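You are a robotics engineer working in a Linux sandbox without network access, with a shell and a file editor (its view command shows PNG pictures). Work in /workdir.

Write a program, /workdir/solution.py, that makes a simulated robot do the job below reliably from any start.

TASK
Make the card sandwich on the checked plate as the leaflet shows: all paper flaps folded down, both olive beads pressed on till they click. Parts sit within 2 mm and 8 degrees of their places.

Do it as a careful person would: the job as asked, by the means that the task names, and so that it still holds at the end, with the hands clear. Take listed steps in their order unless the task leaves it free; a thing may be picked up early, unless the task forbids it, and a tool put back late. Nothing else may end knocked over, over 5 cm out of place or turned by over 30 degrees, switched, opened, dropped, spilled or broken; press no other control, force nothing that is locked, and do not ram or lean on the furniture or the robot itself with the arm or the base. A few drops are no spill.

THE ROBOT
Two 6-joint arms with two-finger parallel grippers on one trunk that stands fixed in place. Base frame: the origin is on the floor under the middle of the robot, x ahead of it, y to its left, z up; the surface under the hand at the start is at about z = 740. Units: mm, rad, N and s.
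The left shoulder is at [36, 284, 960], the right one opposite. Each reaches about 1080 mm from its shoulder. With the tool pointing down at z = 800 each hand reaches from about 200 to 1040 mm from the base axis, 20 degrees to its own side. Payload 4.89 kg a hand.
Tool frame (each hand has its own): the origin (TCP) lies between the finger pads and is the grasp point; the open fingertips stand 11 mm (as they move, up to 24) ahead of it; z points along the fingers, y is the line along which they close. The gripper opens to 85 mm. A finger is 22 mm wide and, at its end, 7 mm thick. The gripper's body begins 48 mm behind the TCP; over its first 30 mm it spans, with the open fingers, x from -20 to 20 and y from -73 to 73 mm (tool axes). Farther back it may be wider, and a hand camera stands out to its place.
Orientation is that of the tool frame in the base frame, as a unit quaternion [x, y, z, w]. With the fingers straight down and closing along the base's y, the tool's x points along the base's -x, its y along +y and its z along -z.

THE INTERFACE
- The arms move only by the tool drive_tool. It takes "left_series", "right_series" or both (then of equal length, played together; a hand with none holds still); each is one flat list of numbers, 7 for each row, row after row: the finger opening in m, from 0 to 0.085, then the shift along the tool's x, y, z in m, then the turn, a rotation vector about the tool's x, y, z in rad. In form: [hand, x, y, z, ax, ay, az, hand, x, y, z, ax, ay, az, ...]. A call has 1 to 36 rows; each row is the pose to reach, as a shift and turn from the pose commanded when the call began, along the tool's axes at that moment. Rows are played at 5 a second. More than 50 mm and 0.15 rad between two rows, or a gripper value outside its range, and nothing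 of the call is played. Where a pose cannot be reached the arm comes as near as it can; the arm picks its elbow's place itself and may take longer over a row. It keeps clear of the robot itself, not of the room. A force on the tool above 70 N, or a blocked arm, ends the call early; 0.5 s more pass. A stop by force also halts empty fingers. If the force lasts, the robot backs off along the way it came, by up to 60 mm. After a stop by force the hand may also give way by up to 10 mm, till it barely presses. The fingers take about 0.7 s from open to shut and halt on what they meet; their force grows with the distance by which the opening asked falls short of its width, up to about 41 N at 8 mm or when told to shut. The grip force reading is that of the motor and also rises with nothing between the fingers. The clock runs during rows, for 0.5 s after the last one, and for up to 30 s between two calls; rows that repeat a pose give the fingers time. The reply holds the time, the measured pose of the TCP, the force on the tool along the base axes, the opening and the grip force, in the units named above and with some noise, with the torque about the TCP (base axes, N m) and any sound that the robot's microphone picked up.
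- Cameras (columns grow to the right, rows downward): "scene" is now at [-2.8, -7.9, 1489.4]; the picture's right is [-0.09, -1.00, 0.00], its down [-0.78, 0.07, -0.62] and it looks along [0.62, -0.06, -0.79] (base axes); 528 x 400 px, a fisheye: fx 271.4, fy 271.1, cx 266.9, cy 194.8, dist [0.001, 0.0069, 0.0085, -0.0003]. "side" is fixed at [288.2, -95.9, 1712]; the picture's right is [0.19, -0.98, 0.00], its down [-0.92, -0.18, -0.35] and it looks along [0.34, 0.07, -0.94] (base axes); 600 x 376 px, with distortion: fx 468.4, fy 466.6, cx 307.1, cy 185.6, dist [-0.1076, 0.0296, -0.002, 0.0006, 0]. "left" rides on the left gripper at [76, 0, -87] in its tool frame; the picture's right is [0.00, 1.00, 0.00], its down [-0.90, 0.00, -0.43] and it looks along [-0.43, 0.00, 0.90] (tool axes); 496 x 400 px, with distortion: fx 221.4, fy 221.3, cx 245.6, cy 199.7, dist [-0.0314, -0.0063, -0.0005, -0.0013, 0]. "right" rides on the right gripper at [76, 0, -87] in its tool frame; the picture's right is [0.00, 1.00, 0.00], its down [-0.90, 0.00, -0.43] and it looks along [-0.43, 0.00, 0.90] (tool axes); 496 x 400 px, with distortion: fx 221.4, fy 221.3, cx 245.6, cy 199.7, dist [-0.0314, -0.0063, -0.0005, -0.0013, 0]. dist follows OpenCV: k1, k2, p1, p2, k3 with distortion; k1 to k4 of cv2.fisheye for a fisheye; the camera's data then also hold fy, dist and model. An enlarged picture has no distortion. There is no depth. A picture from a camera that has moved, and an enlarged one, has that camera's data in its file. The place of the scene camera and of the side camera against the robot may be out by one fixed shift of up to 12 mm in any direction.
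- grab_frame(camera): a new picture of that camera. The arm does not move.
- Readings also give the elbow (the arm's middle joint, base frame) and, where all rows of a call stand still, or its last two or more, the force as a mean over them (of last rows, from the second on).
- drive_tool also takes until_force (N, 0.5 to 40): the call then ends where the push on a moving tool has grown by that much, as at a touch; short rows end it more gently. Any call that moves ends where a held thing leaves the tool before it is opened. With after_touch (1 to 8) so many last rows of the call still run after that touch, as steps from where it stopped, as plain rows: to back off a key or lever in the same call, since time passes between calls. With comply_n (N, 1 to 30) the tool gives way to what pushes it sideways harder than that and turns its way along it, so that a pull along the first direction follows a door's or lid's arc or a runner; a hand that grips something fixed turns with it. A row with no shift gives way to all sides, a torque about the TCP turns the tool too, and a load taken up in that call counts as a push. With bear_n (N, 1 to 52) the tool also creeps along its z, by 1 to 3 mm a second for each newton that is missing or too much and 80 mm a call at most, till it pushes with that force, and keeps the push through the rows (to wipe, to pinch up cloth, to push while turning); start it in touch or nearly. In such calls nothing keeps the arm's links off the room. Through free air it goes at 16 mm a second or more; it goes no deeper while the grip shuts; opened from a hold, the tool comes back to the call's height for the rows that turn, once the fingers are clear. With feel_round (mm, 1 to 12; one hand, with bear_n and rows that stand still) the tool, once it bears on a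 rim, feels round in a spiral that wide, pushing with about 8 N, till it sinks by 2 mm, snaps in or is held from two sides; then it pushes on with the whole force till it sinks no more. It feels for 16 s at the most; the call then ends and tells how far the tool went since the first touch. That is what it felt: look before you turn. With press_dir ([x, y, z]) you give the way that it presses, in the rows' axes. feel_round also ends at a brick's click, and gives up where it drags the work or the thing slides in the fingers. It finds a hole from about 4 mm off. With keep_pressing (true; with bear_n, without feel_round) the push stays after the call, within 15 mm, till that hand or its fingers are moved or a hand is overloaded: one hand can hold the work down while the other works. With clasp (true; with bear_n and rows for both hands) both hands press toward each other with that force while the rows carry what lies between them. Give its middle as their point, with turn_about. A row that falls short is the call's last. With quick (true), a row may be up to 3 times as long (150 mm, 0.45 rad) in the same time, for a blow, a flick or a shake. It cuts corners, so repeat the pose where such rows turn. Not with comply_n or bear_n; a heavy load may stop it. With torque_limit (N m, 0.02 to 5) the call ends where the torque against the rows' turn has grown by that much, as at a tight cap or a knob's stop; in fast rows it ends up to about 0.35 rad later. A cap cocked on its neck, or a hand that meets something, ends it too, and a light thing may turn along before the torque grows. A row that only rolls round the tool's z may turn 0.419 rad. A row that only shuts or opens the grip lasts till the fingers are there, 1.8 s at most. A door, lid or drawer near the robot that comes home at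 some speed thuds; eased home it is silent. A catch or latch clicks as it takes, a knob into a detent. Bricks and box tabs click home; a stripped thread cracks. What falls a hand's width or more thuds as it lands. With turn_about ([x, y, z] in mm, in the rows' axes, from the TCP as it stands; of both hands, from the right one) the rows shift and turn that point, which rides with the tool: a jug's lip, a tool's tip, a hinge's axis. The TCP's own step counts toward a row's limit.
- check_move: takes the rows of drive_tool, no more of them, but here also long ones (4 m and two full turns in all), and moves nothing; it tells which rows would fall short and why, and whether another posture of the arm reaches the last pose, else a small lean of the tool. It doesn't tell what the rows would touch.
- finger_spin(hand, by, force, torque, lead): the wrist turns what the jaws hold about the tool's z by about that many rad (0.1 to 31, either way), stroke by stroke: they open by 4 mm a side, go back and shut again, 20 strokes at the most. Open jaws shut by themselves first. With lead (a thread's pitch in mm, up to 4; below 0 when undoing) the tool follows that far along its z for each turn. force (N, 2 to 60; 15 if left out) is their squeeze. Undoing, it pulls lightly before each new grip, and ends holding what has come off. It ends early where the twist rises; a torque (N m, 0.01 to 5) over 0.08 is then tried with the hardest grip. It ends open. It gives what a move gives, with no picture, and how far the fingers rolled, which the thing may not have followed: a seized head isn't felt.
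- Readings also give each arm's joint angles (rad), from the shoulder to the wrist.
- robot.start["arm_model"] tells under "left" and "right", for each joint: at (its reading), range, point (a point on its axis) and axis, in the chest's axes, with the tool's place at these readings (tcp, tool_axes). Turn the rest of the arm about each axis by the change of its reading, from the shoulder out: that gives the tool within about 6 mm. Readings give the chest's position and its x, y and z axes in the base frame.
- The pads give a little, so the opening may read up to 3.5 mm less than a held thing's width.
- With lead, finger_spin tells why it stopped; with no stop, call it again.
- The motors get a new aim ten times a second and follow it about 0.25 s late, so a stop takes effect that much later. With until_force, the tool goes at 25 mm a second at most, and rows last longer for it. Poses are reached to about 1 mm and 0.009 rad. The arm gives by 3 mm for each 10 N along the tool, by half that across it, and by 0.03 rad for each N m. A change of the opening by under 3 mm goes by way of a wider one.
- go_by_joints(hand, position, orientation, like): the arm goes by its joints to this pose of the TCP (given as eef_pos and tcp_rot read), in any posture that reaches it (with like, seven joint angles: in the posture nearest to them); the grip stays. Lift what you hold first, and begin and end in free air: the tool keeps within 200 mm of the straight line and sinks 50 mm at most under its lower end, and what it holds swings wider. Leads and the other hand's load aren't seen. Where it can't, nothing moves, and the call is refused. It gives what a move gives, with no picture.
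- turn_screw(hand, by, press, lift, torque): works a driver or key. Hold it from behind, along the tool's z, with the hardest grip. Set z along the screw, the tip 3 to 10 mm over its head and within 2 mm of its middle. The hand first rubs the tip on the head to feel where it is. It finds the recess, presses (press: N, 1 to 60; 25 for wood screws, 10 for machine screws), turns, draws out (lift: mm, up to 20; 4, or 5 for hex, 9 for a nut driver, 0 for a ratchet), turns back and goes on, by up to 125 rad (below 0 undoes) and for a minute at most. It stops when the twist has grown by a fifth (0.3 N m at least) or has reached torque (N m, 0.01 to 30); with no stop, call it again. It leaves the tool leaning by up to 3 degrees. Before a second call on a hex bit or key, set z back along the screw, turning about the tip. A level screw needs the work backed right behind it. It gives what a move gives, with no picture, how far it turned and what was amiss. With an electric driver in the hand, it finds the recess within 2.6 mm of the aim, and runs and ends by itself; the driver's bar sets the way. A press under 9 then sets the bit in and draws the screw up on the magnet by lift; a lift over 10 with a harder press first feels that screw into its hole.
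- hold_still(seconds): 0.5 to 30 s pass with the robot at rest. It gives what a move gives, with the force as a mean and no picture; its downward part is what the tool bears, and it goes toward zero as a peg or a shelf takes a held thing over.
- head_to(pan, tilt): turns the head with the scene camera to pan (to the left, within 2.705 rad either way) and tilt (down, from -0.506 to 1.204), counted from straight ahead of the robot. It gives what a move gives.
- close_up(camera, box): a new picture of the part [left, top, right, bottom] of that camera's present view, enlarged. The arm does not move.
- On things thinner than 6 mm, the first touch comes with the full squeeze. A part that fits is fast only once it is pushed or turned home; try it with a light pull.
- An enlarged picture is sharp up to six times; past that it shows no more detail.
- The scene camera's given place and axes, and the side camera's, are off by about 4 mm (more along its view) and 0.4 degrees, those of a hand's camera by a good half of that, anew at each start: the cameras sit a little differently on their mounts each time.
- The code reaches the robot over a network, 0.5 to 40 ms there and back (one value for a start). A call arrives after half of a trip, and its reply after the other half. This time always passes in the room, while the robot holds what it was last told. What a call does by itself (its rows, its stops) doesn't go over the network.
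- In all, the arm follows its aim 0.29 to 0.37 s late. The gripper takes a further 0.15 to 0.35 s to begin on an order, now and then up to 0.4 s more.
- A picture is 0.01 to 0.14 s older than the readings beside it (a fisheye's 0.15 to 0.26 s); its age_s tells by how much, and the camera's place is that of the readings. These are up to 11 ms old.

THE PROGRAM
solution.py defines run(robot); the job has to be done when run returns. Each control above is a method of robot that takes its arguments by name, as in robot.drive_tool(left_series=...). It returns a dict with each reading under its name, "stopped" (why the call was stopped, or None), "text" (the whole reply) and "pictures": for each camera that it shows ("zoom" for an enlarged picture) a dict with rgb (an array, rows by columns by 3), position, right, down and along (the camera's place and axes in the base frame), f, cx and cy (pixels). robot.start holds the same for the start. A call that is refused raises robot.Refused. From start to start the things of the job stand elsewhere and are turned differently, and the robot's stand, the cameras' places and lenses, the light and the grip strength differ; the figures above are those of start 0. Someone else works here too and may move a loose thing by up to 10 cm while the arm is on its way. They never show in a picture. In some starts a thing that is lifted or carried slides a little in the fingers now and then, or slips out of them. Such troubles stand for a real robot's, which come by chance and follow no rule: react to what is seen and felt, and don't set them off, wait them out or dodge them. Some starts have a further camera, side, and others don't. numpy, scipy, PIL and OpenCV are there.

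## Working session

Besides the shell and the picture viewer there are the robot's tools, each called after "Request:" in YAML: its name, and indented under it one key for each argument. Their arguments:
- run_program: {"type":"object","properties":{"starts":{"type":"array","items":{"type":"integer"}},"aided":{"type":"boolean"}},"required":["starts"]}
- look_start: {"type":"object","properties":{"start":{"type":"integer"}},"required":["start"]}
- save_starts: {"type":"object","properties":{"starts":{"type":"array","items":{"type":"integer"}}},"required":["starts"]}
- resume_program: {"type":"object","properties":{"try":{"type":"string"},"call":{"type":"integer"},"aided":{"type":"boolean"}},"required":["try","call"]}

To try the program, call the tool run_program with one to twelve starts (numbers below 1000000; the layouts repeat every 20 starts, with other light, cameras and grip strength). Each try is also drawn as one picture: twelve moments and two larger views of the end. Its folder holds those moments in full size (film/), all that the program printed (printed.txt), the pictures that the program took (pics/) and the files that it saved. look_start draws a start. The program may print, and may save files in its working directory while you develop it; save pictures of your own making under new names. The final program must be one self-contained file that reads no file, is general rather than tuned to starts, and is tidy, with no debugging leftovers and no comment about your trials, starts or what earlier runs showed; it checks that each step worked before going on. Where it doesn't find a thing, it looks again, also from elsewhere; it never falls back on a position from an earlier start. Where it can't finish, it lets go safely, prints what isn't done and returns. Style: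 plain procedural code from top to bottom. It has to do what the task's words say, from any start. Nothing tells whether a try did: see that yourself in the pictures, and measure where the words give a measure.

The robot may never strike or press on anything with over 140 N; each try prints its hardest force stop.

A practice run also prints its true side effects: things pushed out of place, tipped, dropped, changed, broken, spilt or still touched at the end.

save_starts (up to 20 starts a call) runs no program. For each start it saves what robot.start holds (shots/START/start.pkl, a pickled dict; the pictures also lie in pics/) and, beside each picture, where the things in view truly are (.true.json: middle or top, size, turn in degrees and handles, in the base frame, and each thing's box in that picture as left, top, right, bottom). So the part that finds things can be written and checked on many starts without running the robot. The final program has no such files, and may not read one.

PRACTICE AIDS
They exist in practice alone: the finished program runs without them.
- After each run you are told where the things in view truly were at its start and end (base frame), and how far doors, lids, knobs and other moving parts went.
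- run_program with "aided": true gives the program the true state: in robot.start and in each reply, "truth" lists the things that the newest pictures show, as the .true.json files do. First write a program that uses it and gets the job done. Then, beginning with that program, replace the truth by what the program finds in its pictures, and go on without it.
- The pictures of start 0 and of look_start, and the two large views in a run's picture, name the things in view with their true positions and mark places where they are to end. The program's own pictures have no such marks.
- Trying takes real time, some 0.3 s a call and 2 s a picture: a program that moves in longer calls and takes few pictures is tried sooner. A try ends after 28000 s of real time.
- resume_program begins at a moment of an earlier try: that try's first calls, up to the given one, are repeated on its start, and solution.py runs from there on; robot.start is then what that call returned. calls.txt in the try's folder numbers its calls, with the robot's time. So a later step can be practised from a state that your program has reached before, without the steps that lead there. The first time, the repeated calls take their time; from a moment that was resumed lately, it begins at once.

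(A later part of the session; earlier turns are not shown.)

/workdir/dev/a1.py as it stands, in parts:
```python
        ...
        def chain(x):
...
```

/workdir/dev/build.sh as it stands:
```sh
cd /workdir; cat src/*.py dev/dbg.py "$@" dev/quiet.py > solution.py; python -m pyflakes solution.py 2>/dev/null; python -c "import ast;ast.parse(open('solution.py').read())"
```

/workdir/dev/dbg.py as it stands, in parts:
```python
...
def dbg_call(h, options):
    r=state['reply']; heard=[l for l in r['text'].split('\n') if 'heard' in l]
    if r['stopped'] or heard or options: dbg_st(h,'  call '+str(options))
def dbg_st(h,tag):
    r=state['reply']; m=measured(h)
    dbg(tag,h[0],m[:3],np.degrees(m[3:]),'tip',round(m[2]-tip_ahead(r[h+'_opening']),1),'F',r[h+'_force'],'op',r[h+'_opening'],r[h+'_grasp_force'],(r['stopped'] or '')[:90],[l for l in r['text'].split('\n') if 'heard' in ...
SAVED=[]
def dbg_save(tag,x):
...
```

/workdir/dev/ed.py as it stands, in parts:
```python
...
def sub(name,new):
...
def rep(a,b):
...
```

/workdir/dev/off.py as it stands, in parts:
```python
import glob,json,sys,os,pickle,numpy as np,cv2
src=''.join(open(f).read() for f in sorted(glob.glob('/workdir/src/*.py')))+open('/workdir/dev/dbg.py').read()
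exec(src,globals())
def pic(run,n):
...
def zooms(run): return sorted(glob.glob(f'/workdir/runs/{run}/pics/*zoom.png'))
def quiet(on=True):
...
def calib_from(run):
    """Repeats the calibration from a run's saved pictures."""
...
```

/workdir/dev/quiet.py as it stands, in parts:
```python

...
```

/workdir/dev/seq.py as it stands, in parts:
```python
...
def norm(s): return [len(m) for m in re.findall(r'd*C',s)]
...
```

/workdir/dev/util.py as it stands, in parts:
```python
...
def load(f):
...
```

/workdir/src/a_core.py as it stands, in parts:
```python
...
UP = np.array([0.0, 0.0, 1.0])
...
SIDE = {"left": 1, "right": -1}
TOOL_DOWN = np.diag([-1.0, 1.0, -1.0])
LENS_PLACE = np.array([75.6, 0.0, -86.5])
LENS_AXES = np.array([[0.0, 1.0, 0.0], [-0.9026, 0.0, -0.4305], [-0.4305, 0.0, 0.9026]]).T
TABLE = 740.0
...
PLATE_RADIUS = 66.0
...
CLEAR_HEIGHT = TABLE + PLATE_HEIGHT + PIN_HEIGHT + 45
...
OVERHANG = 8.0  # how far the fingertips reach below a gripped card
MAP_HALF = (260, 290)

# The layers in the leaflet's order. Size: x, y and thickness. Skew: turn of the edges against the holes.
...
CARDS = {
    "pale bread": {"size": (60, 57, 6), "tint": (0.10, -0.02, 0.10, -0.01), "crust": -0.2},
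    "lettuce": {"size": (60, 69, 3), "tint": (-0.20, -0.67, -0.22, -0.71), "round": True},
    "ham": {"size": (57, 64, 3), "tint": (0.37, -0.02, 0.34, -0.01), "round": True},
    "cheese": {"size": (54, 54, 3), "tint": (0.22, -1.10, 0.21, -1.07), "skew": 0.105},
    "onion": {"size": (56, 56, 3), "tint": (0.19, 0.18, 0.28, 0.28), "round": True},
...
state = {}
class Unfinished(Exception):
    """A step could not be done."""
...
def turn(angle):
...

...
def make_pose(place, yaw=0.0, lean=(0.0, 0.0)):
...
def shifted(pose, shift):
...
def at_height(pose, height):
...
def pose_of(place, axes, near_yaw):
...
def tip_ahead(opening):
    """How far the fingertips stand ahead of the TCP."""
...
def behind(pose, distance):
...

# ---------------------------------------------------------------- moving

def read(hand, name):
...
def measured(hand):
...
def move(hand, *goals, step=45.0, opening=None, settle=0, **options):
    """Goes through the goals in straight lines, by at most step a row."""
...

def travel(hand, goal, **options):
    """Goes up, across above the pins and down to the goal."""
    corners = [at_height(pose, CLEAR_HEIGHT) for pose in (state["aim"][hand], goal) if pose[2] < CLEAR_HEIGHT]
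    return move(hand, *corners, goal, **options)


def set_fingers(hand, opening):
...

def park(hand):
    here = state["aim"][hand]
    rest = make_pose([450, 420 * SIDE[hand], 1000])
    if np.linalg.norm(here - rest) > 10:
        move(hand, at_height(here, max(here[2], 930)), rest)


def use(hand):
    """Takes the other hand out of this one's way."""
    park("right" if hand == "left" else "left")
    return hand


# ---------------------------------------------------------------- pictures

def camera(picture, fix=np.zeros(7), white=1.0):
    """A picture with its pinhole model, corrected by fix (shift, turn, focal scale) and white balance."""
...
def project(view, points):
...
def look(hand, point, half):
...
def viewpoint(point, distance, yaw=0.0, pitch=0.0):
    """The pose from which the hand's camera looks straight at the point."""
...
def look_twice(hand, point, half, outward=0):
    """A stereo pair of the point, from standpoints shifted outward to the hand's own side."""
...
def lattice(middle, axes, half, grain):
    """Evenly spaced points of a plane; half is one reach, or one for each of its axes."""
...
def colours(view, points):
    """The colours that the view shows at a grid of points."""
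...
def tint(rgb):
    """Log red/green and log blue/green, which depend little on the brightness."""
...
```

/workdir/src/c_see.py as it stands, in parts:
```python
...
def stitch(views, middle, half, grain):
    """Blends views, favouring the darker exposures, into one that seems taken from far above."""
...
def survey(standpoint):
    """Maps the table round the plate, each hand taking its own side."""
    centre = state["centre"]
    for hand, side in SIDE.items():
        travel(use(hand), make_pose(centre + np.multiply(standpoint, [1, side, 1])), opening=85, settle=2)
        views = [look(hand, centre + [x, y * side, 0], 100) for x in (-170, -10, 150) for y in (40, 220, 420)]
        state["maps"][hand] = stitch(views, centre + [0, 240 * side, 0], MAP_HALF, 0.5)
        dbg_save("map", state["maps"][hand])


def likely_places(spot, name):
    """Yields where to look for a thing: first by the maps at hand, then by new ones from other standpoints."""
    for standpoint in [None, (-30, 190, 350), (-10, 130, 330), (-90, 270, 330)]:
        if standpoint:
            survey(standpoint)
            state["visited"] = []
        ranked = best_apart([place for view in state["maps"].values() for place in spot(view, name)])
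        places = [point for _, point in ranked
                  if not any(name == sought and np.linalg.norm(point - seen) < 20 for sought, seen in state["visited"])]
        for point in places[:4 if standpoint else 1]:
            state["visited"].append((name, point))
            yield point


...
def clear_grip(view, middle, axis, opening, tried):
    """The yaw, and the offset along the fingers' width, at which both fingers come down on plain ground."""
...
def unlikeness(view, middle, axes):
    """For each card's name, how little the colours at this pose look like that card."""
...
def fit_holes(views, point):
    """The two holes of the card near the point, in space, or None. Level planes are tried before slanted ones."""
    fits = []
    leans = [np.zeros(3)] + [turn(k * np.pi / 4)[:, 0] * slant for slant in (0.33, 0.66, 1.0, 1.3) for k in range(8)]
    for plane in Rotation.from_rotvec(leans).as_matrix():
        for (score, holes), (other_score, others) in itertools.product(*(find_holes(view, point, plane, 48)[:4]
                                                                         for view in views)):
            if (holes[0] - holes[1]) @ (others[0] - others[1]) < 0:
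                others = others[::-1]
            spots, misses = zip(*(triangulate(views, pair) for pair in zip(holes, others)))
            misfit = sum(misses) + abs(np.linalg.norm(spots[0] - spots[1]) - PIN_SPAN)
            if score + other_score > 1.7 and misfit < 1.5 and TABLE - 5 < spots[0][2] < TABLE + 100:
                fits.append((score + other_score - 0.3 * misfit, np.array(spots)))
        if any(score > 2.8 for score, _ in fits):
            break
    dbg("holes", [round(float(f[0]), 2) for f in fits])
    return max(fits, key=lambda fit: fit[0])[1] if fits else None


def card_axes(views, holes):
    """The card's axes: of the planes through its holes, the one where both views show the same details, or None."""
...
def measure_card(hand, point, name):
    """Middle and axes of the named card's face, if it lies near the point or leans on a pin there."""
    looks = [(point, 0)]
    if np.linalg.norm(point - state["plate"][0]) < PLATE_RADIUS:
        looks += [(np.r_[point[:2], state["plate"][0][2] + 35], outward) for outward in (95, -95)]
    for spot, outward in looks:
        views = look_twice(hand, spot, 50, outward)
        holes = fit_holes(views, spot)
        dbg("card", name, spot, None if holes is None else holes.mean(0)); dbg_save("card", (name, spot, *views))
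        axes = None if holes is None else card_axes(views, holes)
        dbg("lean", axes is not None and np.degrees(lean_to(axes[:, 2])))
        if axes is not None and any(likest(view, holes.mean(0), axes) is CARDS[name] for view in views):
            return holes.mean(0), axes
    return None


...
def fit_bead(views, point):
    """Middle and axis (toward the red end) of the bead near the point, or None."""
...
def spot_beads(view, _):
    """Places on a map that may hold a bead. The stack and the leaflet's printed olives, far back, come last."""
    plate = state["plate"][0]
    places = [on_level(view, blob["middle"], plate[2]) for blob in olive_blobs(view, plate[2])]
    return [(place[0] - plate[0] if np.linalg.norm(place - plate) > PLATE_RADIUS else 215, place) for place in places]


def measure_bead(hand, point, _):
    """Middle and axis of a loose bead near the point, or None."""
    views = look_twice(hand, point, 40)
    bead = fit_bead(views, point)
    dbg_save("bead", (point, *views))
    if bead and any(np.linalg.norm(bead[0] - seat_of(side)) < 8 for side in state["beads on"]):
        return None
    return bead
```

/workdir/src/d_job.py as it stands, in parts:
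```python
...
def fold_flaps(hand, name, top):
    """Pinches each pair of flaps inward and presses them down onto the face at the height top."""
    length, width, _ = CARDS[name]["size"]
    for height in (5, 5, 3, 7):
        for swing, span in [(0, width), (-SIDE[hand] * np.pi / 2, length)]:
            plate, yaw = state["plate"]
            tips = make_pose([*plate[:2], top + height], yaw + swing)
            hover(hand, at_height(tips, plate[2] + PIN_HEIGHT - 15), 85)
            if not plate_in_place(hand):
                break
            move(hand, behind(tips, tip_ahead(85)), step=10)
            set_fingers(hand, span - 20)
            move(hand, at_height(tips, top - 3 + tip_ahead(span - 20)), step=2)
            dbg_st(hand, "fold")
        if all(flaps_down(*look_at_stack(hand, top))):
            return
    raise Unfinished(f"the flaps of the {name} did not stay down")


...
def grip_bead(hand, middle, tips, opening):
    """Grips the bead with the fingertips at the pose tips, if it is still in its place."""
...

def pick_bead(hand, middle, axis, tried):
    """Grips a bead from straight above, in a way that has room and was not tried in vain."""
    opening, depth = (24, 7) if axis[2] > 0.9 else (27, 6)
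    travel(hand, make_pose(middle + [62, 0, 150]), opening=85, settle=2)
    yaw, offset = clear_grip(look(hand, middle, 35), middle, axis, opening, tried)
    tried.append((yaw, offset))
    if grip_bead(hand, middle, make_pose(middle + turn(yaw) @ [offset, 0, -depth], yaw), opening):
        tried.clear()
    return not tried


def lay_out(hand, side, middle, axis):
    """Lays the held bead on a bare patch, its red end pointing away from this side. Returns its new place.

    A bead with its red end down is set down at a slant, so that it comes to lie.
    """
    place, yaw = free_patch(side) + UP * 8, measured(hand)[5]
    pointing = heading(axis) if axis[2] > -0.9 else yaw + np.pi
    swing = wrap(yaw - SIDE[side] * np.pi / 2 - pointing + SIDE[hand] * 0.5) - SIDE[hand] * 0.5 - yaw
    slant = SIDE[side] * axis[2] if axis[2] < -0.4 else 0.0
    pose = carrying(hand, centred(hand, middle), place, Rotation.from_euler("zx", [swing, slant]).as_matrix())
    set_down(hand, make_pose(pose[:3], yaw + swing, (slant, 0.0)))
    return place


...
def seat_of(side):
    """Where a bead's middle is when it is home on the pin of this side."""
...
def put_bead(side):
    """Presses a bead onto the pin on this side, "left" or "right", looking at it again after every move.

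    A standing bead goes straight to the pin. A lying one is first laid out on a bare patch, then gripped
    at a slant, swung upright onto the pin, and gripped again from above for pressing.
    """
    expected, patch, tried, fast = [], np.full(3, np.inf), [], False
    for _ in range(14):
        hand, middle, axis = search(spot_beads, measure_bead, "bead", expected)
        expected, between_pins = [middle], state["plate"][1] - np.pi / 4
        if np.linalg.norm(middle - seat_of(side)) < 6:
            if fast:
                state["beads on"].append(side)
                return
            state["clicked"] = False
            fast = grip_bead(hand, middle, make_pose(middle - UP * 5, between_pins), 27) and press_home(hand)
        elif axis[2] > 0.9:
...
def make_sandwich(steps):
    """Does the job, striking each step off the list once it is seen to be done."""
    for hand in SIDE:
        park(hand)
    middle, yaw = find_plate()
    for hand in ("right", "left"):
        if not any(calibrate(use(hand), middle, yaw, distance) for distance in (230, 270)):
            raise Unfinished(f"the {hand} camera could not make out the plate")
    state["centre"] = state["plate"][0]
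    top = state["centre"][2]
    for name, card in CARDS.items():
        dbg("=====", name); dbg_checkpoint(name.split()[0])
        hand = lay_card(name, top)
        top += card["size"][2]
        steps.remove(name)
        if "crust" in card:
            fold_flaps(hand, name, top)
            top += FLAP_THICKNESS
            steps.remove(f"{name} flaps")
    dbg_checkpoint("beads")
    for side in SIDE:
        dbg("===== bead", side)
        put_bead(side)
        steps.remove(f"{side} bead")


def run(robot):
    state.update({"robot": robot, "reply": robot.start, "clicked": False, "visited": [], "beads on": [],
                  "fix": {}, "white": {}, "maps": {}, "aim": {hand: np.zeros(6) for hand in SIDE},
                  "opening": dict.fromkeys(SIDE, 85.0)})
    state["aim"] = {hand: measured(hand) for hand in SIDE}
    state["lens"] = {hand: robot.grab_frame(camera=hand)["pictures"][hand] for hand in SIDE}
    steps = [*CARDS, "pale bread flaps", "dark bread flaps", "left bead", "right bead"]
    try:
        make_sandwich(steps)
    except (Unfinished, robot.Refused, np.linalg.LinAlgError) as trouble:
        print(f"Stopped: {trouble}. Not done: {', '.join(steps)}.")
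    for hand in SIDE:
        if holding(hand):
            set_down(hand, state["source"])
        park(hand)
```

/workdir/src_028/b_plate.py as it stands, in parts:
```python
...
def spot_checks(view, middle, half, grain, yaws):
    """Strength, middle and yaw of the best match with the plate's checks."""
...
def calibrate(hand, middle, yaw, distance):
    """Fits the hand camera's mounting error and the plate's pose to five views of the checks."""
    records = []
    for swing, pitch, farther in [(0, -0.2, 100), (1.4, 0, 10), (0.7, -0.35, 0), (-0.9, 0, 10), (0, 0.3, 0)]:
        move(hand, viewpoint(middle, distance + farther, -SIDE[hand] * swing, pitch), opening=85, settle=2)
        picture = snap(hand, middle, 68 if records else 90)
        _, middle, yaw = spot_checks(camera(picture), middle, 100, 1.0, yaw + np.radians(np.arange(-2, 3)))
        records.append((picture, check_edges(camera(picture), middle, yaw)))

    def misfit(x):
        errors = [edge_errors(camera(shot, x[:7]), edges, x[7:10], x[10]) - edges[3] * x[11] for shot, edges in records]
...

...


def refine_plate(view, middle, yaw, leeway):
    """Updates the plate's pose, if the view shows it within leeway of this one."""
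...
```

View /workdir/dev/m.png

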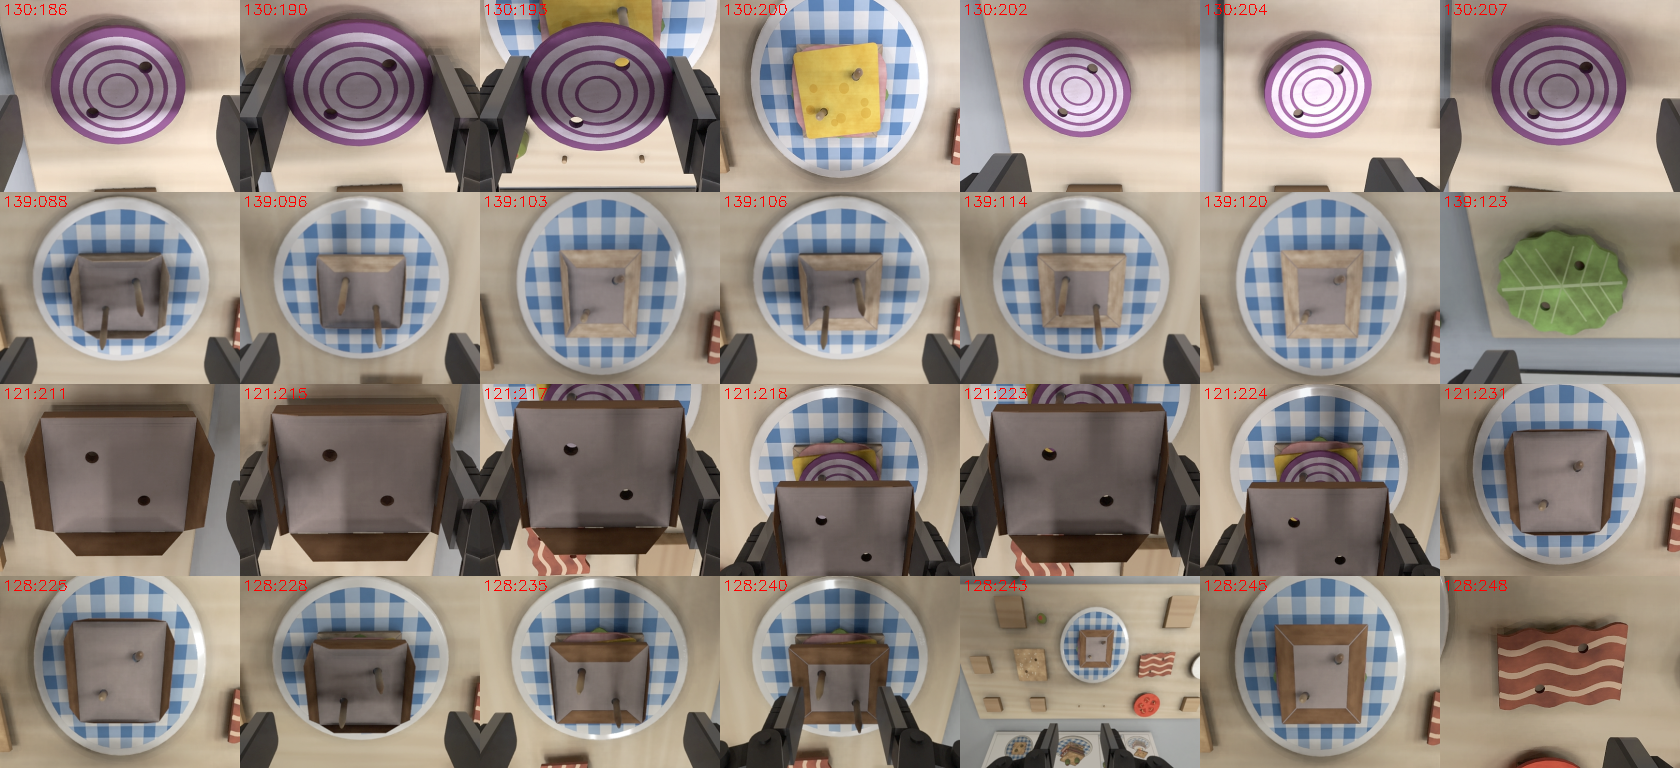

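```bash
cd /workdir/dev; cat >> off.py <<'E'
def tcp_of(p):
    A=np.stack([p['right'],p['down'],p['along']],1)@LENS_AXES.T
    return pose_of(p['position']-A@LENS_PLACE,A,0)
def meta(f):
    d=json.load(open(f[:-4]+'.json')); return {k:np.array(v) if isinstance(v,list) else v for k,v in d.items()}
def stack_pics(r):
    c=state['centre']
    return [f for f in zooms(r)[29:] if np.linalg.norm(tcp_of(meta(f))-make_pose(c+[70,0,100]))<6]
HANDS=dict(zip(CARDS,'left right left right right right left left left right'.split()))
RUNS=[os.path.basename(d) for p in('028','034','035','042','043') for d in sorted(glob.glob(f'/workdir/runs/{p}_*'))]
E
cat > u5.py <<'E'
exec(open('off.py').read())
quiet()
import multiprocessing as mp
def job(r):
    calib_from(r); c=state['centre']; out=[]
    fs=stack_pics(r); names=list(CARDS); k=0; top=c[2]
    tops={}
    for n in names:
        top+=CARDS[n]['size'][2]; tops[n]=top; top+=0.5*('crust' in CARDS[n])
    for f in fs:
        p=pic(r,f); best=None
        for j in range(k,min(k+2,10)):
            n=names[j]; h=HANDS[n]; v=camera(p,state['fix'][h],state['white'][h])
            u=unlikeness(v,np.r_[state['plate'][0][:2],tops[n]],turn(state['plate'][1]))[n]
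            if best is None or u<best[0]: best=(u,j,v)
        u,k,v=best; n=names[k]
        s,spot,a=spot_checks(v,state['plate'][0],90,2.0,np.radians(np.arange(-4,5,2))); ok=refine_plate(v,spot,a,2.5)
        face,ax=np.r_[state['plate'][0][:2],tops[n]],turn(state['plate'][1])
        u=unlikeness(v,face,ax)[n]
        out.append((r,n,u,s,ok,colours(v,lattice(face,ax,40,0.5)).astype('f2')))
    return out
with mp.Pool(2) as p: R=sum(p.map(job,RUNS),[])
pickle.dump(R,open('stacks.pkl','wb'))
E
OMP_NUM_THREADS=1 python u5.py; cat > u6.py <<'E'
exec(open('off.py').read())
R=pickle.load(open('stacks.pkl','rb'))
for n in CARDS:
    v=[x for x in R if x[1]==n]; print(n,len(v),'unlike worst',[(round(float(x[2]),2),x[0][9:]) for x in sorted(v,key=lambda x:-x[2])[:3]],'checks min',round(min(x[3] for x in v),3),'bad',sum(not x[4] for x in v))
def sq(im,x,y,h=3): i,j=int(80+2*x),int(80+2*y); return im[i-2*h:i+2*h+1,j-2*h:j+2*h+1].astype('f4')
for n in('pale bread','dark bread'):
    seen=set();up=[];down=[]
    for r,m,u,s,ok,im in R:
        if m!=n: continue
        b=lambda x,y:tint(sq(im,x,y))[...,1].mean()
        d=np.array([b(0,0)-b(*o) for o in((22.5,0),(0,22.5),(-22.5,0),(0,-22.5))])
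        (down if r in seen else up).append((d,r[9:])); seen.add(r)
    print(n,'folded least',sorted([(round(float(d.min()),3),r) for d,r in down])[:8])
    print(n,'open most',sorted([(round(float(d.max()),3),r) for d,r in up])[-8:])
E
python u6.py
```

```text
pale bread 105 unlike worst [(0.17, '104'), (0.16, '106'), (0.16, '53')] checks min 0.068 bad 0
lettuce 52 unlike worst [(0.08, '139'), (0.08, '130'), (0.07, '54')] checks min 0.077 bad 0
ham 52 unlike worst [(0.04, '130'), (0.04, '137'), (0.04, '50')] checks min 0.077 bad 0
cheese 53 unlike worst [(0.09, '130'), (0.08, '130'), (0.08, '139')] checks min 0.078 bad 0
onion 52 unlike worst [(0.11, '106'), (0.11, '139'), (0.1, '109')] checks min 0.077 bad 0
dark bread 102 unlike worst [(0.42, '131'), (0.41, '127'), (0.41, '138')] checks min 0.056 bad 0
bacon 54 unlike worst [(0.38, '126'), (0.35, '107'), (0.07, '130')] checks min 0.061 bad 1
tomato 53 unlike worst [(0.06, '44'), (0.06, '110'), (0.06, '130')] checks min 0.051 bad 1
egg 51 unlike worst [(0.08, '110'), (0.07, '130'), (0.07, '54')] checks min 0.062 bad 0
seeded bread 51 unlike worst [(0.06, '130'), (0.05, '54'), (0.05, '137')] checks min 0.05 bad 0
pale bread folded least [(-0.008, '56'), (0.031, '139'), (0.17, '108'), (0.172, '110'), (0.172, '54'), (0.173, '139'), (0.175, '105'), (0.175, '106')]
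pale bread open most [(0.006, '114'), (0.006, '125'), (0.006, '54'), (0.007, '104'), (0.008, '100'), (0.008, '133'), (0.009, '124'), (0.01, '102')]
dark bread folded least [(0.28, '130'), (0.29, '116'), (0.295, '139'), (0.299, '53'), (0.301, '111'), (0.305, '104'), (0.306, '105'), (0.306, '122')]
dark bread open most [(0.003, '55'), (0.004, '130'), (0.004, '132'), (0.004, '133'), (0.004, '49'), (0.004, '56'), (0.005, '122'), (0.006, '100')]
```

```bash
cd /workdir/dev; python - <<'E'
import pickle,numpy as np,cv2
R=pickle.load(open('stacks.pkl','rb'))
seen=set();u=[]
for x in R:
    if x[1]=='dark bread' and x[0] not in seen: seen.add(x[0]); u.append(round(float(x[2]),2))
print('dark open worst',sorted(u)[-5:])
ims=[cv2.resize(x[5].astype('f4')[::-1,::-1,::-1],(280,280)) for x in R if x[1]=='pale bread' and x[0][9:] in('139','56')]
cv2.imwrite('m.png',np.hstack(ims))
E
```

```text
dark open worst [0.06, 0.06, 0.06, 0.06, 0.06][ WARN:0@0.067] global loadsave.cpp:1063 imwrite_ Unsupported depth image for selected encoder is fallbacked to CV_8U.
```

View /workdir/dev/m.png

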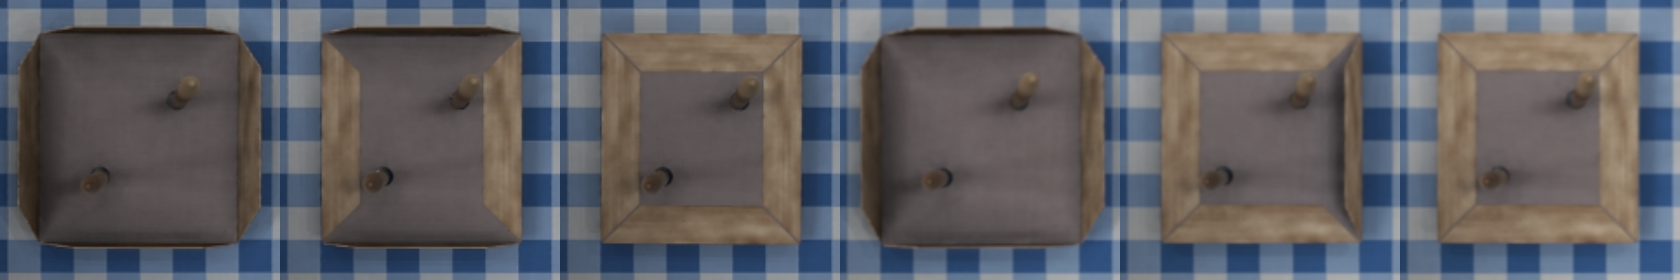

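```bash
cd /workdir; grep -h " fold " runs/044*/log.txt runs/036*/log.txt runs/028_start56/log.txt | cut -c1-170; cp -r src src_043; cat dev/ed.py
```

```text
[104] fold l [614.6 -34.5 794.8] [ 0.23 -0.34  0.11] tip 772.0 F [1.0, 2.0, 9.3] op 37.5 1.6  []
[117] fold l [613.7 -35.8 794.5] [  0.    -0.   -90.08] tip 772.1 F [-1.6, 1.6, 8.0] op 40.7 1.1  []
[303] fold r [613.6 -35.9 814.1] [ 0.12 -0.23  0.57] tip 791.3 F [0.5, -0.4, 8.0] op 37.1 0.0  []
[315] fold r [614.7 -36.2 813.3] [-0.08 -0.08 90.4 ] tip 790.8 F [-1.8, -2.9, 10.1] op 40.3 1.4  []
[104] fold l [ 664.7 -135.5  795.1] [-0.34 -0.    0.  ] tip 772.3 F [-2.0, -1.9, 6.9] op 37.2 0.8  []
[116] fold l [ 665.  -134.6  794.6] [ -0.24  -0.08 -90.16] tip 772.1 F [-0.9, 0.5, 7.5] op 39.8 0.8  []
[306] fold r [ 664.9 -135.1  813.9] [ 0.11 -0.11 -0.23] tip 791.2 F [-1.9, -1.0, 10.3] op 37.5 0.4  []
[319] fold r [ 665.4 -135.1  813.6] [ 0.08 -0.08 90.  ] tip 791.0 F [-0.7, -1.0, 8.3] op 39.3 1.6  []
[103] fold l [614.7 -36.9 795. ] [-0.34 -0.    0.46] tip 772.2 F [-2.4, -1.6, 8.5] op 37.2 1.8  []
[115] fold l [615.5 -35.5 794.3] [  0.16   0.   -89.84] tip 771.9 F [-2.1, 5.2, 10.6] op 40.4 2.2  []
[308] fold r [615.  -36.1 813.8] [-0.11 -0.    0.34] tip 791.1 F [-2.1, -3.6, 11.3] op 38.4 3.0  []
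[319] fold r [615.9 -35.4 813.3] [ 0.08 -0.24 90.16] tip 790.9 F [-1.2, -2.0, 10.0] op 40.8 1.5  []
[106] fold l [715.6 -33.  793.9] [-0.23 -0.23 -0.46] tip 772.2 F [-0.5, 4.6, 4.0] op 45.0 11.1  []
[124] fold l [715.1 -35.9 794.9] [ 0.11 -0.12 -0.69] tip 772.2 F [-2.1, 1.7, 6.2] op 37.7 1.1  []
[136] fold l [715.7 -36.8 794.5] [ -0.08  -0.08 -90.81] tip 772.0 F [-0.3, 1.1, 6.2] op 40.1 0.3  []
[327] fold r [716.5 -36.8 814. ] [ 0.11 -0.   -0.57] tip 791.2 F [-2.6, -0.2, 7.8] op 37.0 0.4  []
[339] fold r [716.3 -37.1 813.7] [ 0.08 -0.24 89.51] tip 791.2 F [-0.2, -1.1, 6.1] op 39.9 0.1  []
import re,glob
def sub(name,new):
    for f in glob.glob('/workdir/src/*.py'):
        s=open(f).read(); m=re.search(r'^def '+name+r'\(.*?(?=^def |^# ----|\Z)',s,re.S|re.M)
        if m: open(f,'w').write(s[:m.start()]+(new.strip('\n')+'\n\n\n' if new else '')+s[m.end():]); return
    raise SystemExit('no '+name)
def rep(a,b):
    hits=[f for f in glob.glob('/workdir/src/*.py') for _ in range(open(f).read().count(a))]
    assert len(hits)==1,(a,hits); s=open(hits[0]).read(); open(hits[0],'w').write(s.replace(a,b))
```

```bash
cd /workdir/dev; cat > e1.py <<'E'
from ed import *
rep('''LENS_PLACE = np''','''ARM_ROOT = np.array([60.0, 420.0, 960.0])  # of the left arm; the right one is opposite
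WRIST_REACH = 918.0
WRIST_TO_TCP = 242.0
LENS_PLACE = np''')
rep('''MAP_HALF = (260, 290)
''','''LEAFLET_GAP = 175.0  # the leaflet's foot is at least this far behind the plate's middle
LEAFLET_LEAN = 0.65  # how far it leans back for each mm of height
MAP_HALF = (295, 290)
''')
rep('''# ---------------------------------------------------------------- moving
''','''def overreach(hand, pose):
    """By how much the pose lies farther ahead than the arm reaches."""
    x, y, z = behind(pose, WRIST_TO_TCP)[:3] - ARM_ROOT * [1, SIDE[hand], 1]
    return max(0.0, x - np.sqrt(max(0.0, WRIST_REACH ** 2 - y ** 2 - z ** 2)))


def drawn_in(hand, pose):
    """The pose, drawn back toward the robot till it is within reach and clear of the leaflet."""
    too_close = pose[0] + 25 - state["leaflet"] - LEAFLET_LEAN * (pose[2] - TABLE)
    return shifted(pose, [-max(overreach(hand, pose), too_close), 0, 0])


# ---------------------------------------------------------------- moving
''')
sub('travel','''
def travel(hand, goal, **options):
    """Goes up, across above the pins and down to the goal, or as near to it as is safe at speed."""
    corners = [at_height(pose, CLEAR_HEIGHT) for pose in (state["aim"][hand], goal) if pose[2] < CLEAR_HEIGHT]
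    return move(hand, *(drawn_in(hand, pose) for pose in (*corners, goal)), **options)
''')
sub('park','''
def park(hand):
    """Takes the hand to its own side. Returns whether it got there."""
    here, rest = state["aim"][hand], make_pose([450, 420 * SIDE[hand], 1000])
    return np.linalg.norm(here - rest) < 10 or move(hand, drawn_in(hand, at_height(here, max(here[2], 930))), rest)
''')
sub('use','''
def use(hand):
    """Takes the other hand out of this one's way."""
    other = "right" if hand == "left" else "left"
    if not any(park(other) for _ in range(3)):
        raise Unfinished(f"the {other} hand could not be taken out of the way")
    return hand
''')
# calibration
rep('''    """Fits the hand camera's mounting error and the plate's pose to five views of the checks."""
    records = []
    for swing, pitch, farther in [(0, -0.2, 100), (1.4, 0, 10), (0.7, -0.35, 0), (-0.9, 0, 10), (0, 0.3, 0)]:
        move(hand, viewpoint(middle, distance + farther, -SIDE[hand] * swing, pitch), opening=85, settle=2)
''','''    """Fits the hand camera's mounting error and the plate's pose to seven views of the checks."""
    records = []
    for swing, pitch, farther, aside in [(0, -0.2, 100, 0), (1.4, 0, 10, 0), (0.7, -0.35, 0, 0), (-0.9, 0, 10, 0),
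                                         (0, 0, 0, -90), (0, 0, 0, 90), (0, 0.3, 0, 0)]:
        pose = viewpoint(middle + [0, aside, 0], distance + farther, -SIDE[hand] * swing, pitch)
        move(hand, pose, opening=85, settle=3)
''')
# survey
rep('for x in (-170, -10, 150) for y','for x in (-170, 0, 180) for y')
rep('stitch(views, centre + [0, 240 * side, 0]','stitch(views, centre + [35, 240 * side, 0]')
rep('places[:4 if standpoint else 1]','places[:8 if standpoint else 1]')
sub('search','''
def hand_for(point):
    """The hand on the point's side of the plate, unless the other one reaches it better."""
    above, leftward = make_pose(point + UP * 115), point[1] - state["centre"][1]
    return min(SIDE, key=lambda hand: (overreach(hand, above), -SIDE[hand] * leftward))


def search(spot, measure, name, expected=()):
    """Looks closely at the expected and then the likely places. Returns the hand that looked and what it measured."""
    for point in itertools.chain(expected, likely_places(spot, name)):
        hand = use(hand_for(point))
        found = measure(hand, point, name)
        if found:
            return hand, *found
    raise Unfinished(f"the {name} was not found")
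''')
rep('''    """The two holes of the card near the point, in space, or None. Level planes are tried before slanted ones."""
''','''    """The two holes of the card near the point, in space, or None. Both views are lined up on them.

    Level planes are tried before slanted ones.
    """
''')
rep('''- 0.3 * misfit, np.array(spots)))
        if any(score > 2.8 for score, _ in fits):''','''- 0.3 * misfit, np.array(spots), (holes, others)))
        if any(fit[0] > 2.8 for fit in fits):''')
rep('''    return max(fits, key=lambda fit: fit[0])[1] if fits else None
''','''    _, spots, sightings = max(fits, key=lambda fit: fit[0], default=(0, None, ()))
    for view, seen in zip(views, sightings):
        view["centre"] = view["centre"] + (project(view, seen) - project(view, spots)).mean(0)
    return spots
''')
rep('''    looks = [(point, 0)]
    if np.linalg.norm(point - state["plate"][0]) < PLATE_RADIUS:
        looks += [(np.r_[point[:2], state["plate"][0][2] + 35], outward) for outward in (95, -95)]
    for spot, outward in looks:
''','''    plate = state["plate"][0]
    raised = np.r_[point[:2], plate[2] + 35] if np.linalg.norm(point - plate) < PLATE_RADIUS else point
    for spot, outward in [(point, 0), (raised, 95), (raised, -95)]:
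''')
sub('measure_bead','''
def measure_bead(hand, point, _):
    """Middle and axis of a loose bead near the point, or None."""
    views = look_twice(hand, point, 40)
    bead = fit_bead(views, point)
    dbg_save("bead", (point, *views))
    if not bead:
        return None
    printed = bead[0][0] > state["leaflet"] and bead[0][2] > TABLE + 24
    done = any(np.linalg.norm(bead[0] - seat_of(side)) < 8 for side in state["beads on"])
    return None if printed or done else bead
''')
sub('pick_bead','''
def pick_bead(hand, middle, axis, tried):
    """Grips a bead from above, in a way that has room and was not tried in vain. The tool leans out to a far one."""
    standing = axis[2] > 0.9
    opening, depth = (24, 7) if standing else (27, 6)
    travel(hand, make_pose(middle + [62, 0, 150]), opening=85, settle=2)
    yaw, offset = clear_grip(look(hand, middle, 35), middle, axis, opening, tried)
    tried.append((yaw, offset))
    pitch = min(0.6, overreach(hand, make_pose(middle + UP * 50)) / 240)
    place = middle + turn(yaw) @ [offset, 0, 8 * pitch - depth]
    if grip_bead(hand, middle, make_pose(place, yaw, turn(yaw if standing else 0)[:2, 1] * -pitch), opening):
        tried.clear()
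    return not tried
''')
rep('make_pose(pose[:3], yaw + swing, (slant, 0.0)))','make_pose(pose[:3], yaw + swing, pose[3:5]))')
rep('''top - 3 + tip_ahead(span - 20)), step=2)''','''top - 3 + tip_ahead(span - 20)), step=2, settle=2)''')
rep('''    state["centre"] = state["plate"][0]
''','''    state["centre"] = state["plate"][0]
    state["leaflet"] = state["centre"][0] + LEAFLET_GAP
''')
rep('''"opening": dict.fromkeys(SIDE, 85.0)})''','''"opening": dict.fromkeys(SIDE, 85.0), "leaflet": np.inf})''')
E
python e1.py; cat > u7.py <<'E'
exec(open('off.py').read())
import multiprocessing as mp
REL={'pale bread':(-58,150),'lettuce':(118,-230),'ham':(118,230),'cheese':(118,-125),'onion':(30,-230),'dark bread':(-58,-150),'bacon':(30,125),'tomato':(118,125),'egg':(30,230),'seeded bread':(30,-125)}
def job(r):
    global dbg
    log={}
    dbg=lambda *a:log.__setitem__(a[0],a[1:])
    calib_from(r); c=state['centre']; z=zooms(r)[29:]; T=[tcp_of(meta(f)) for f in z]; out=[]
    for n,(x,y) in REL.items():
        h=HANDS[n]; P=c+[x,y,0]
        for k in range(len(z)-1):
            if all(np.linalg.norm(T[k+j][:3]-P-[-20,s*SIDE[h],115])<8 for j,s in((0,-55),(1,55))):
                views=[camera(pic(r,z[k+j]),state['fix'][h],state['white'][h]) for j in(0,1)]
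                raw=[dict(v) for v in views]
                H=fit_holes(views,P)
                if H is None: out.append((n,r,0,0,0,0,9)); break
                card_axes(raw,H); m0=log['match'][0]
                ax=card_axes(views,H); m1=log['match'][0]
                out.append((n,r,max(log['holes'][0]),m0,m1,np.linalg.norm(views[0]['centre']-raw[0]['centre'])/views[0]['f']*225,0 if ax is not None and ax[2,2]>0.9999 else 9)); break
    return out
with mp.Pool(2) as p: R=sum(p.map(job,RUNS),[])
for n in REL:
    v=np.array([x[2:] for x in R if x[0]==n],float)
    print(f'{n:13s}',len(v),'holes min',np.sort(v[:,0])[:2],'match before',np.sort(v[:,1])[:3],'after',np.sort(v[:,2])[:3],'miss max',np.sort(v[:,3])[-3:],'wrong',int((v[:,4]>0).sum()))
E
OMP_NUM_THREADS=1 timeout 570 python u7.py
```

```text
pale bread    52 holes min [3.41 3.5 ] match before [0.73 0.78 0.79] after [0.83 0.84 0.84] miss max [0.37 0.43 0.59] wrong 0
lettuce       52 holes min [3.4  3.41] match before [0.67 0.68 0.7 ] after [0.86 0.87 0.87] miss max [0.34 0.35 0.36] wrong 0
ham           52 holes min [3.44 3.5 ] match before [0.52 0.62 0.72] after [0.83 0.84 0.86] miss max [0.3  0.44 0.53] wrong 0
cheese        52 holes min [3.45 3.53] match before [0.6  0.72 0.73] after [0.81 0.82 0.82] miss max [0.32 0.32 0.46] wrong 0
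onion         52 holes min [2.98 3.05] match before [0.67 0.67 0.7 ] after [0.85 0.86 0.86] miss max [0.29 0.3  0.31] wrong 0
dark bread    52 holes min [3.53 3.53] match before [0.83 0.83 0.85] after [0.85 0.86 0.87] miss max [0.28 0.34 0.38] wrong 0
bacon         51 holes min [2.37 2.38] match before [0.62 0.71 0.72] after [0.93 0.93 0.93] miss max [0.35 0.37 0.45] wrong 0
tomato        52 holes min [2.74 2.88] match before [0.47 0.62 0.65] after [0.77 0.78 0.79] miss max [0.36 0.38 0.64] wrong 0
egg           51 holes min [3.61 3.61] match before [0.8  0.8  0.81] after [0.88 0.89 0.89] miss max [0.29 0.31 0.34] wrong 0
seeded bread  51 holes min [3.49 3.54] match before [0.74 0.82 0.82] after [0.94 0.94 0.94] miss max [0.28 0.3  0.39] wrong 0
```

```bash
cd /workdir/dev; python - <<'E'
from ed import *
rep('misfit < 1.5 and','misfit < 2 and')
E
cat > mkres.py <<'E'
"""mkres.py run body.py : builds a solution that resumes with that run's calibration."""
import sys,subprocess
exec(open('/workdir/dev/off.py').read()); quiet()
import pickle,base64
r=sys.argv[1]
f=f'/workdir/runs/{r}/state_beads.pkl'
if os.path.exists(f): S=pickle.load(open(f,'rb')); S={k:S[k] for k in('fix','white','plate','centre')}
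else: calib_from(r); S={k:state[k] for k in('fix','white','plate','centre')}
def lit(x):
    if isinstance(x,dict): return '{'+','.join(f'{k!r}:{lit(v)}' for k,v in x.items())+'}'
    if isinstance(x,tuple): return '('+','.join(map(lit,x))+')'
    if isinstance(x,np.ndarray): return f'np.array({x.tolist()})'
    return repr(float(x))
open('/workdir/dev/_res.py','w').write(f'''

def run(robot):
    state.update({{"robot": robot, "reply": robot.start, "clicked": False, "visited": [], "beads on": [], "maps": {{}}, "aim": {{hand: np.zeros(6) for hand in SIDE}}}})
    state.update({lit(S)})
    state["leaflet"] = state["centre"][0] + LEAFLET_GAP
    state["reply"] = robot.hold_still(seconds=0.5)
    state["aim"] = {{hand: measured(hand) for hand in SIDE}}
    state["opening"] = {{hand: float(min(85, read(hand, "opening"))) for hand in SIDE}}
    state["lens"] = {{hand: robot.grab_frame(camera=hand)["pictures"][hand] for hand in SIDE}}
'''+''.join('    '+l for l in open(sys.argv[2])))
subprocess.run(['bash','/workdir/dev/build.sh','dev/_res.py'])
E
cat > body.py <<'E'
state["beads on"]=["left"]
put_bead("right")
for h in SIDE: park(h)
E
python - <<'E'
s=open('/workdir/dev/dbg.py').read()
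s=s.replace("""    if r['stopped'] or heard or options: dbg_st(h,'  call '+str(options))""","""    if r['stopped'] or heard or options: dbg_st(h,'  call '+str(options))
    for l in r['text'].split('\\n'):
        if 'out of reach' in l or 'short by' in l: dbg('SHORT',measured(h),l[:200])""")
open('/workdir/dev/dbg.py','w').write(s)
E
python mkres.py 043_start132 body.py
```

```text
(no output)
```

Request:
resume_program:
  try: "043_start132"
  call: 325

```text
start 132: the program ran to its end; ended at 646 s after 113 calls; force stops 0; side effects: none; picture: runs/047_start132/film.png
truly, at the start (base frame, mm): pale bread tile middle [607.0, 15.0, 767.0], turned -90.0 degrees; punched lettuce card middle [783.0, -365.0, 766.0], turned -86.0 degrees; punched ham card middle [783.0, 95.0, 766.0], turned -96.0 degrees; punched cheese card middle [783.0, -260.0, 766.0], turned -82.0 degrees; punched onion card middle [695.0, -365.0, 766.0], turned -93.0 degrees; dark bread tile middle [607.0, -285.0, 767.0], turned -90.0 degrees; punched bacon card middle [695.0, -10.0, 766.0], turned -86.0 degrees; punched tomato card middle [783.0, -10.0, 766.0], turned -96.0 degrees; punched egg card middle [695.0, 95.0, 766.0], turned -82.0 degrees; seeded bread tile middle [695.0, -260.0, 767.0], turned -90.0 degrees; olive bead middle [779.0, -176.0, 762.0], turned -127.0 degrees; olive bead middle [861.0, 99.0, 750.0], turned -44.0 degrees; dark bread tile right flap middle [607.0, -316.0, 775.0], turned to 67.0 degrees (shut 180.0, open 0.0); dark bread tile far flap middle [639.0, -285.0, 775.0], turned to 64.0 degrees (shut 180.0, open 0.0); dark bread tile near flap middle [574.0, -285.0, 775.0], turned to 60.0 degrees (shut 180.0, open 0.0); dark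 bread tile left flap middle [607.0, -255.0, 775.0], turned to 70.0 degrees (shut 180.0, open 0.0)
truly, at the end (base frame, mm): pale bread tile middle [666.0, -134.0, 769.0], turned -90.0 degrees; punched lettuce card middle [666.0, -134.0, 774.0], turned -90.0 degrees; punched ham card middle [666.0, -134.0, 777.0], turned -90.0 degrees; punched cheese card middle [666.0, -135.0, 780.0], turned -90.0 degrees; punched onion card middle [666.0, -135.0, 783.0], turned -90.0 degrees; dark bread tile middle [666.0, -135.0, 788.0], turned -90.0 degrees; punched bacon card middle [666.0, -135.0, 793.0], turned -89.0 degrees; punched tomato card middle [666.0, -135.0, 796.0], turned -90.0 degrees; punched egg card middle [666.0, -135.0, 799.0], turned -90.0 degrees; seeded bread tile middle [666.0, -135.0, 804.0], turned -90.0 degrees; olive bead middle [655.0, -124.0, 819.0], turned 157.0 degrees; olive bead middle [677.0, -146.0, 819.0], turned -61.0 degrees; blue napkin middle [694.0, -608.0, 764.0], its own corners [[749.0, -551.0, 779.0], [685.0, -561.0, 753.0], [642.0, -710.0, 773.0], [772.0, -635.0, 754.0]], 25% lying open; dark bread tile right flap middle [666.0, -158.0, 791.0], turned to 180.0 degrees (shut 180.0, open 0.0); dark bread tile near flap middle [641.0, -135.0, 791.0], turned to 180.0 degrees (shut 180.0, open 0.0); pale bread tile right flap middle [666.0, -158.0, 772.0], turned to 180.0 degrees (shut 180.0, open 0.0)
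truly, parts that move: dark bread tile right flap turns from 180 (shut) to 0 (open) degrees: 67 at the start, 66.9 to 180 on the way, 180 at the end; dark bread tile far flap turns from 180 (shut) to 0 (open) degrees: 64 at the start, 64 to 180 on the way, 180 at the end; dark bread tile near flap turns from 180 (shut) to 0 (open) degrees: 60 at the start, 60 to 180 on the way, 180 at the end; dark bread tile left flap turns from 180 (shut) to 0 (open) degrees: 70 at the start, 69.8 to 180 on the way, 180 at the end; pale bread tile right flap turns from 180 (shut) to 0 (open) degrees: 67 at the start, 67 to 180 on the way, 180 at the end; pale bread tile near flap turns from 180 (shut) to 0 (open) degrees: 60 at the start, 60 to 180 on the way, 180 at the end; pale bread tile far flap turns from 180 (shut) to 0 (open) degrees: 64 at the start, 64 to 180 on the way, 180 at the end; pale bread tile left flap turns from 180 (shut) to 0 (open) degrees: 70 at the start, 69.9 to 180 on the way, 180 at the end
```

```bash
cd /workdir; cut -c1-200 runs/047_start132/log.txt
```

```text
[524] blob [ 666.85 -146.53  765.22] [ 655.09 -124.18  818.67] 0.01 [63, 51]
[524] cap [ 655.08 -124.21  818.52] [-0.01 -0.03  9.34] 0.042
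[532] blob [669.   -95.55 765.22] [ 656.86 -122.46  813.21] 0.562 [62, 0]
[532] bead [ 656.85 -122.77  814.91    0.8     0.1     0.6 ] 1.16 0.585
[541] blob [ 904.15 -101.05  765.22] [ 906.31 -103.81  746.87] 0.941 [10, 9]
[541] bead [ 906.94 -103.68  747.51    0.01    0.03    1.  ] 0.7 0.602
[550] blob [905.08  56.71 765.22] [919.58  57.3  749.79] 0.127 [28, 29]
[550] cap [919.51  57.22 750.15] [-0.07 -0.08  9.86] 0.152
[552] grips [(0, 0, 0.002), (15, 0, 0.0026), (-15, 0, 0.0029), (0, -5, 0.0036)]
[557]   call {'until_force': 8} l [915.3  58.1 797.4] [ 0.   -4.81 -0.  ] tip 773.5 F [-0.2, -0.2, 0.2] op 24.5 0.1  []
[557] again [ 0.1  -0.81]
[558]   call {'until_force': 4} l [916.1  57.5 790.2] [ 0.   -4.81 -0.  ] tip 766.3 F [0.0, -0.4, -0.3] op 24.5 0.0 stopped in row 5 (left hand): the force on the tool changed by as much as was asked;
[564] blob [919.51  57.22 750.15] [919.44  57.28 750.05] 0.005 [32, 34]
[564] cap [919.47  57.23 750.32] [ 0.03 -0.04  9.77] 0.049
[565] grips [(0, -5, 0.0036), (-15, -5, 0.0038), (0, 5, 0.0038), (-30, 0, 0.0041)]
[570]   call {'until_force': 8} l [910.5  57.5 798.1] [ 0.11 -4.7  -0.  ] tip 774.2 F [0.2, -0.6, 0.1] op 23.9 0.1  []
[570] again [ 0.02 -0.6 ]
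[573]   call {'until_force': 4} l [911.6  57.5 778.2] [ 0.11 -4.59 -0.  ] tip 754.3 F [0.4, -0.4, -0.1] op 23.9 0.1 stopped in row 12 (left hand): the force on the tool changed by as much as was asked
[579] blob [919.47  57.23 750.32] [919.6   57.36 749.58] 0.095 [32, 34]
[579] cap [919.6   57.3  749.88] [-0.   -0.06  9.8 ] 0.052
[580] grips [(0, 5, 0.0037), (30, 0, 0.0038), (15, 5, 0.004), (-30, 0, 0.0041)]
[586]   call {'until_force': 8} l [920.7  57.2 795.7] [ 0.   -4.93 -0.  ] tip 771.8 F [0.1, 0.1, 0.1] op 23.8 0.0  []
[586] again [ 0.28 -0.5 ]
[587]   call {'until_force': 4} l [920.4  57.3 790.4] [ 0.   -4.93 -0.  ] tip 766.5 F [-0.9, -1.0, 0.2] op 23.8 0.0 stopped in row 5 (left hand): the force on the tool changed by as much as was asked;
[592] blob [919.6   57.3  749.88] [919.73  57.29 749.58] 0.035 [33, 34]
[592] cap [919.7   57.24 749.92] [-0.03 -0.05  9.84] 0.012
[594] grips [(30, 0, 0.0034), (-30, 0, 0.0038), (45, 0, 0.0043), (30, -5, 0.0047)]
[600]   call {'until_force': 8} l [915.8  55.  797.9] [ 2.4  -4.1  29.94] tip 774.0 F [-0.6, 0.2, -0.1] op 24.5 0.2  []
[600] again [ 0.29 -0.44]
[601]   call {'until_force': 4} l [916.4  54.9 795.9] [ 2.4  -4.1  29.94] tip 772.0 F [0.7, 0.8, -0.7] op 24.5 0.1 stopped in row 3 (left hand): the force on the tool changed by as much as was asked; 
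[607] blob [919.7   57.24 749.92] [919.46  57.24 749.36] 0.016 [32, 34]
[607] cap [919.41  57.19 749.73] [-0.05 -0.04  9.87] 0.059
[608] grips [(-30, 0, 0.004), (-30, -5, 0.0047), (30, -5, 0.0049), (30, 5, 0.0054)]
[614]   call {'until_force': 8} l [915.   59.9 796.9] [ -2.15  -4.05 -29.8 ] tip 773.0 F [0.1, -0.7, 0.6] op 24.4 0.1  []
[614] again [ 0.28 -0.24]
[617]   call {'until_force': 4} l [917.8  57.9 767. ] [ -2.01  -3.97 -29.8 ] tip 743.1 F [0.4, -0.2, 0.5] op 24.4 0.1  []
[620] grip l [917.8  58.2 767.2] [ -2.47  -3.97 -29.69] tip 742.9 F [0.3, -0.2, 0.0] op 15.8 43.1  []
[624] track 1.5 [0.83 0.1  0.  ] -0.061 57 56
[629]   call {'until_force': 5} l [ 675.1 -144.   840.3] [ -3.47  -3.28 -45.07] tip 816.0 F [-0.1, 0.5, 0.2] op 15.8 43.2  []
[630]   call {'until_force': 5} l [ 675.2 -144.1  839.1] [ -3.47  -3.28 -45.07] tip 814.8 F [-0.3, 0.7, -0.8] op 15.8 42.8  []
[631] press l [ 675.9 -144.1  837.7] [ -3.57  -3.23 -45.07] tip 813.4 F [0.8, -0.9, 0.0] op 15.8 42.7  []
[632]   call {} l [ 675.6 -144.4  836.2] [ -3.57  -3.23 -45.07] tip 811.9 F [-0.7, 0.1, 1.8] op 15.8 43.3  ['heard: snap']
[632] press l [ 675.6 -144.4  836.2] [ -3.57  -3.23 -45.07] tip 811.9 F [-0.7, 0.1, 1.8] op 15.8 43.3  ['heard: snap']
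[644] blob [ 676.78 -145.81  818.72] [ 676.84 -145.71  822.46] 0.22 [35, 35]
[644] cap [ 676.76 -145.93  819.8 ] [-0.08 -0.21  6.84] 0.02
```

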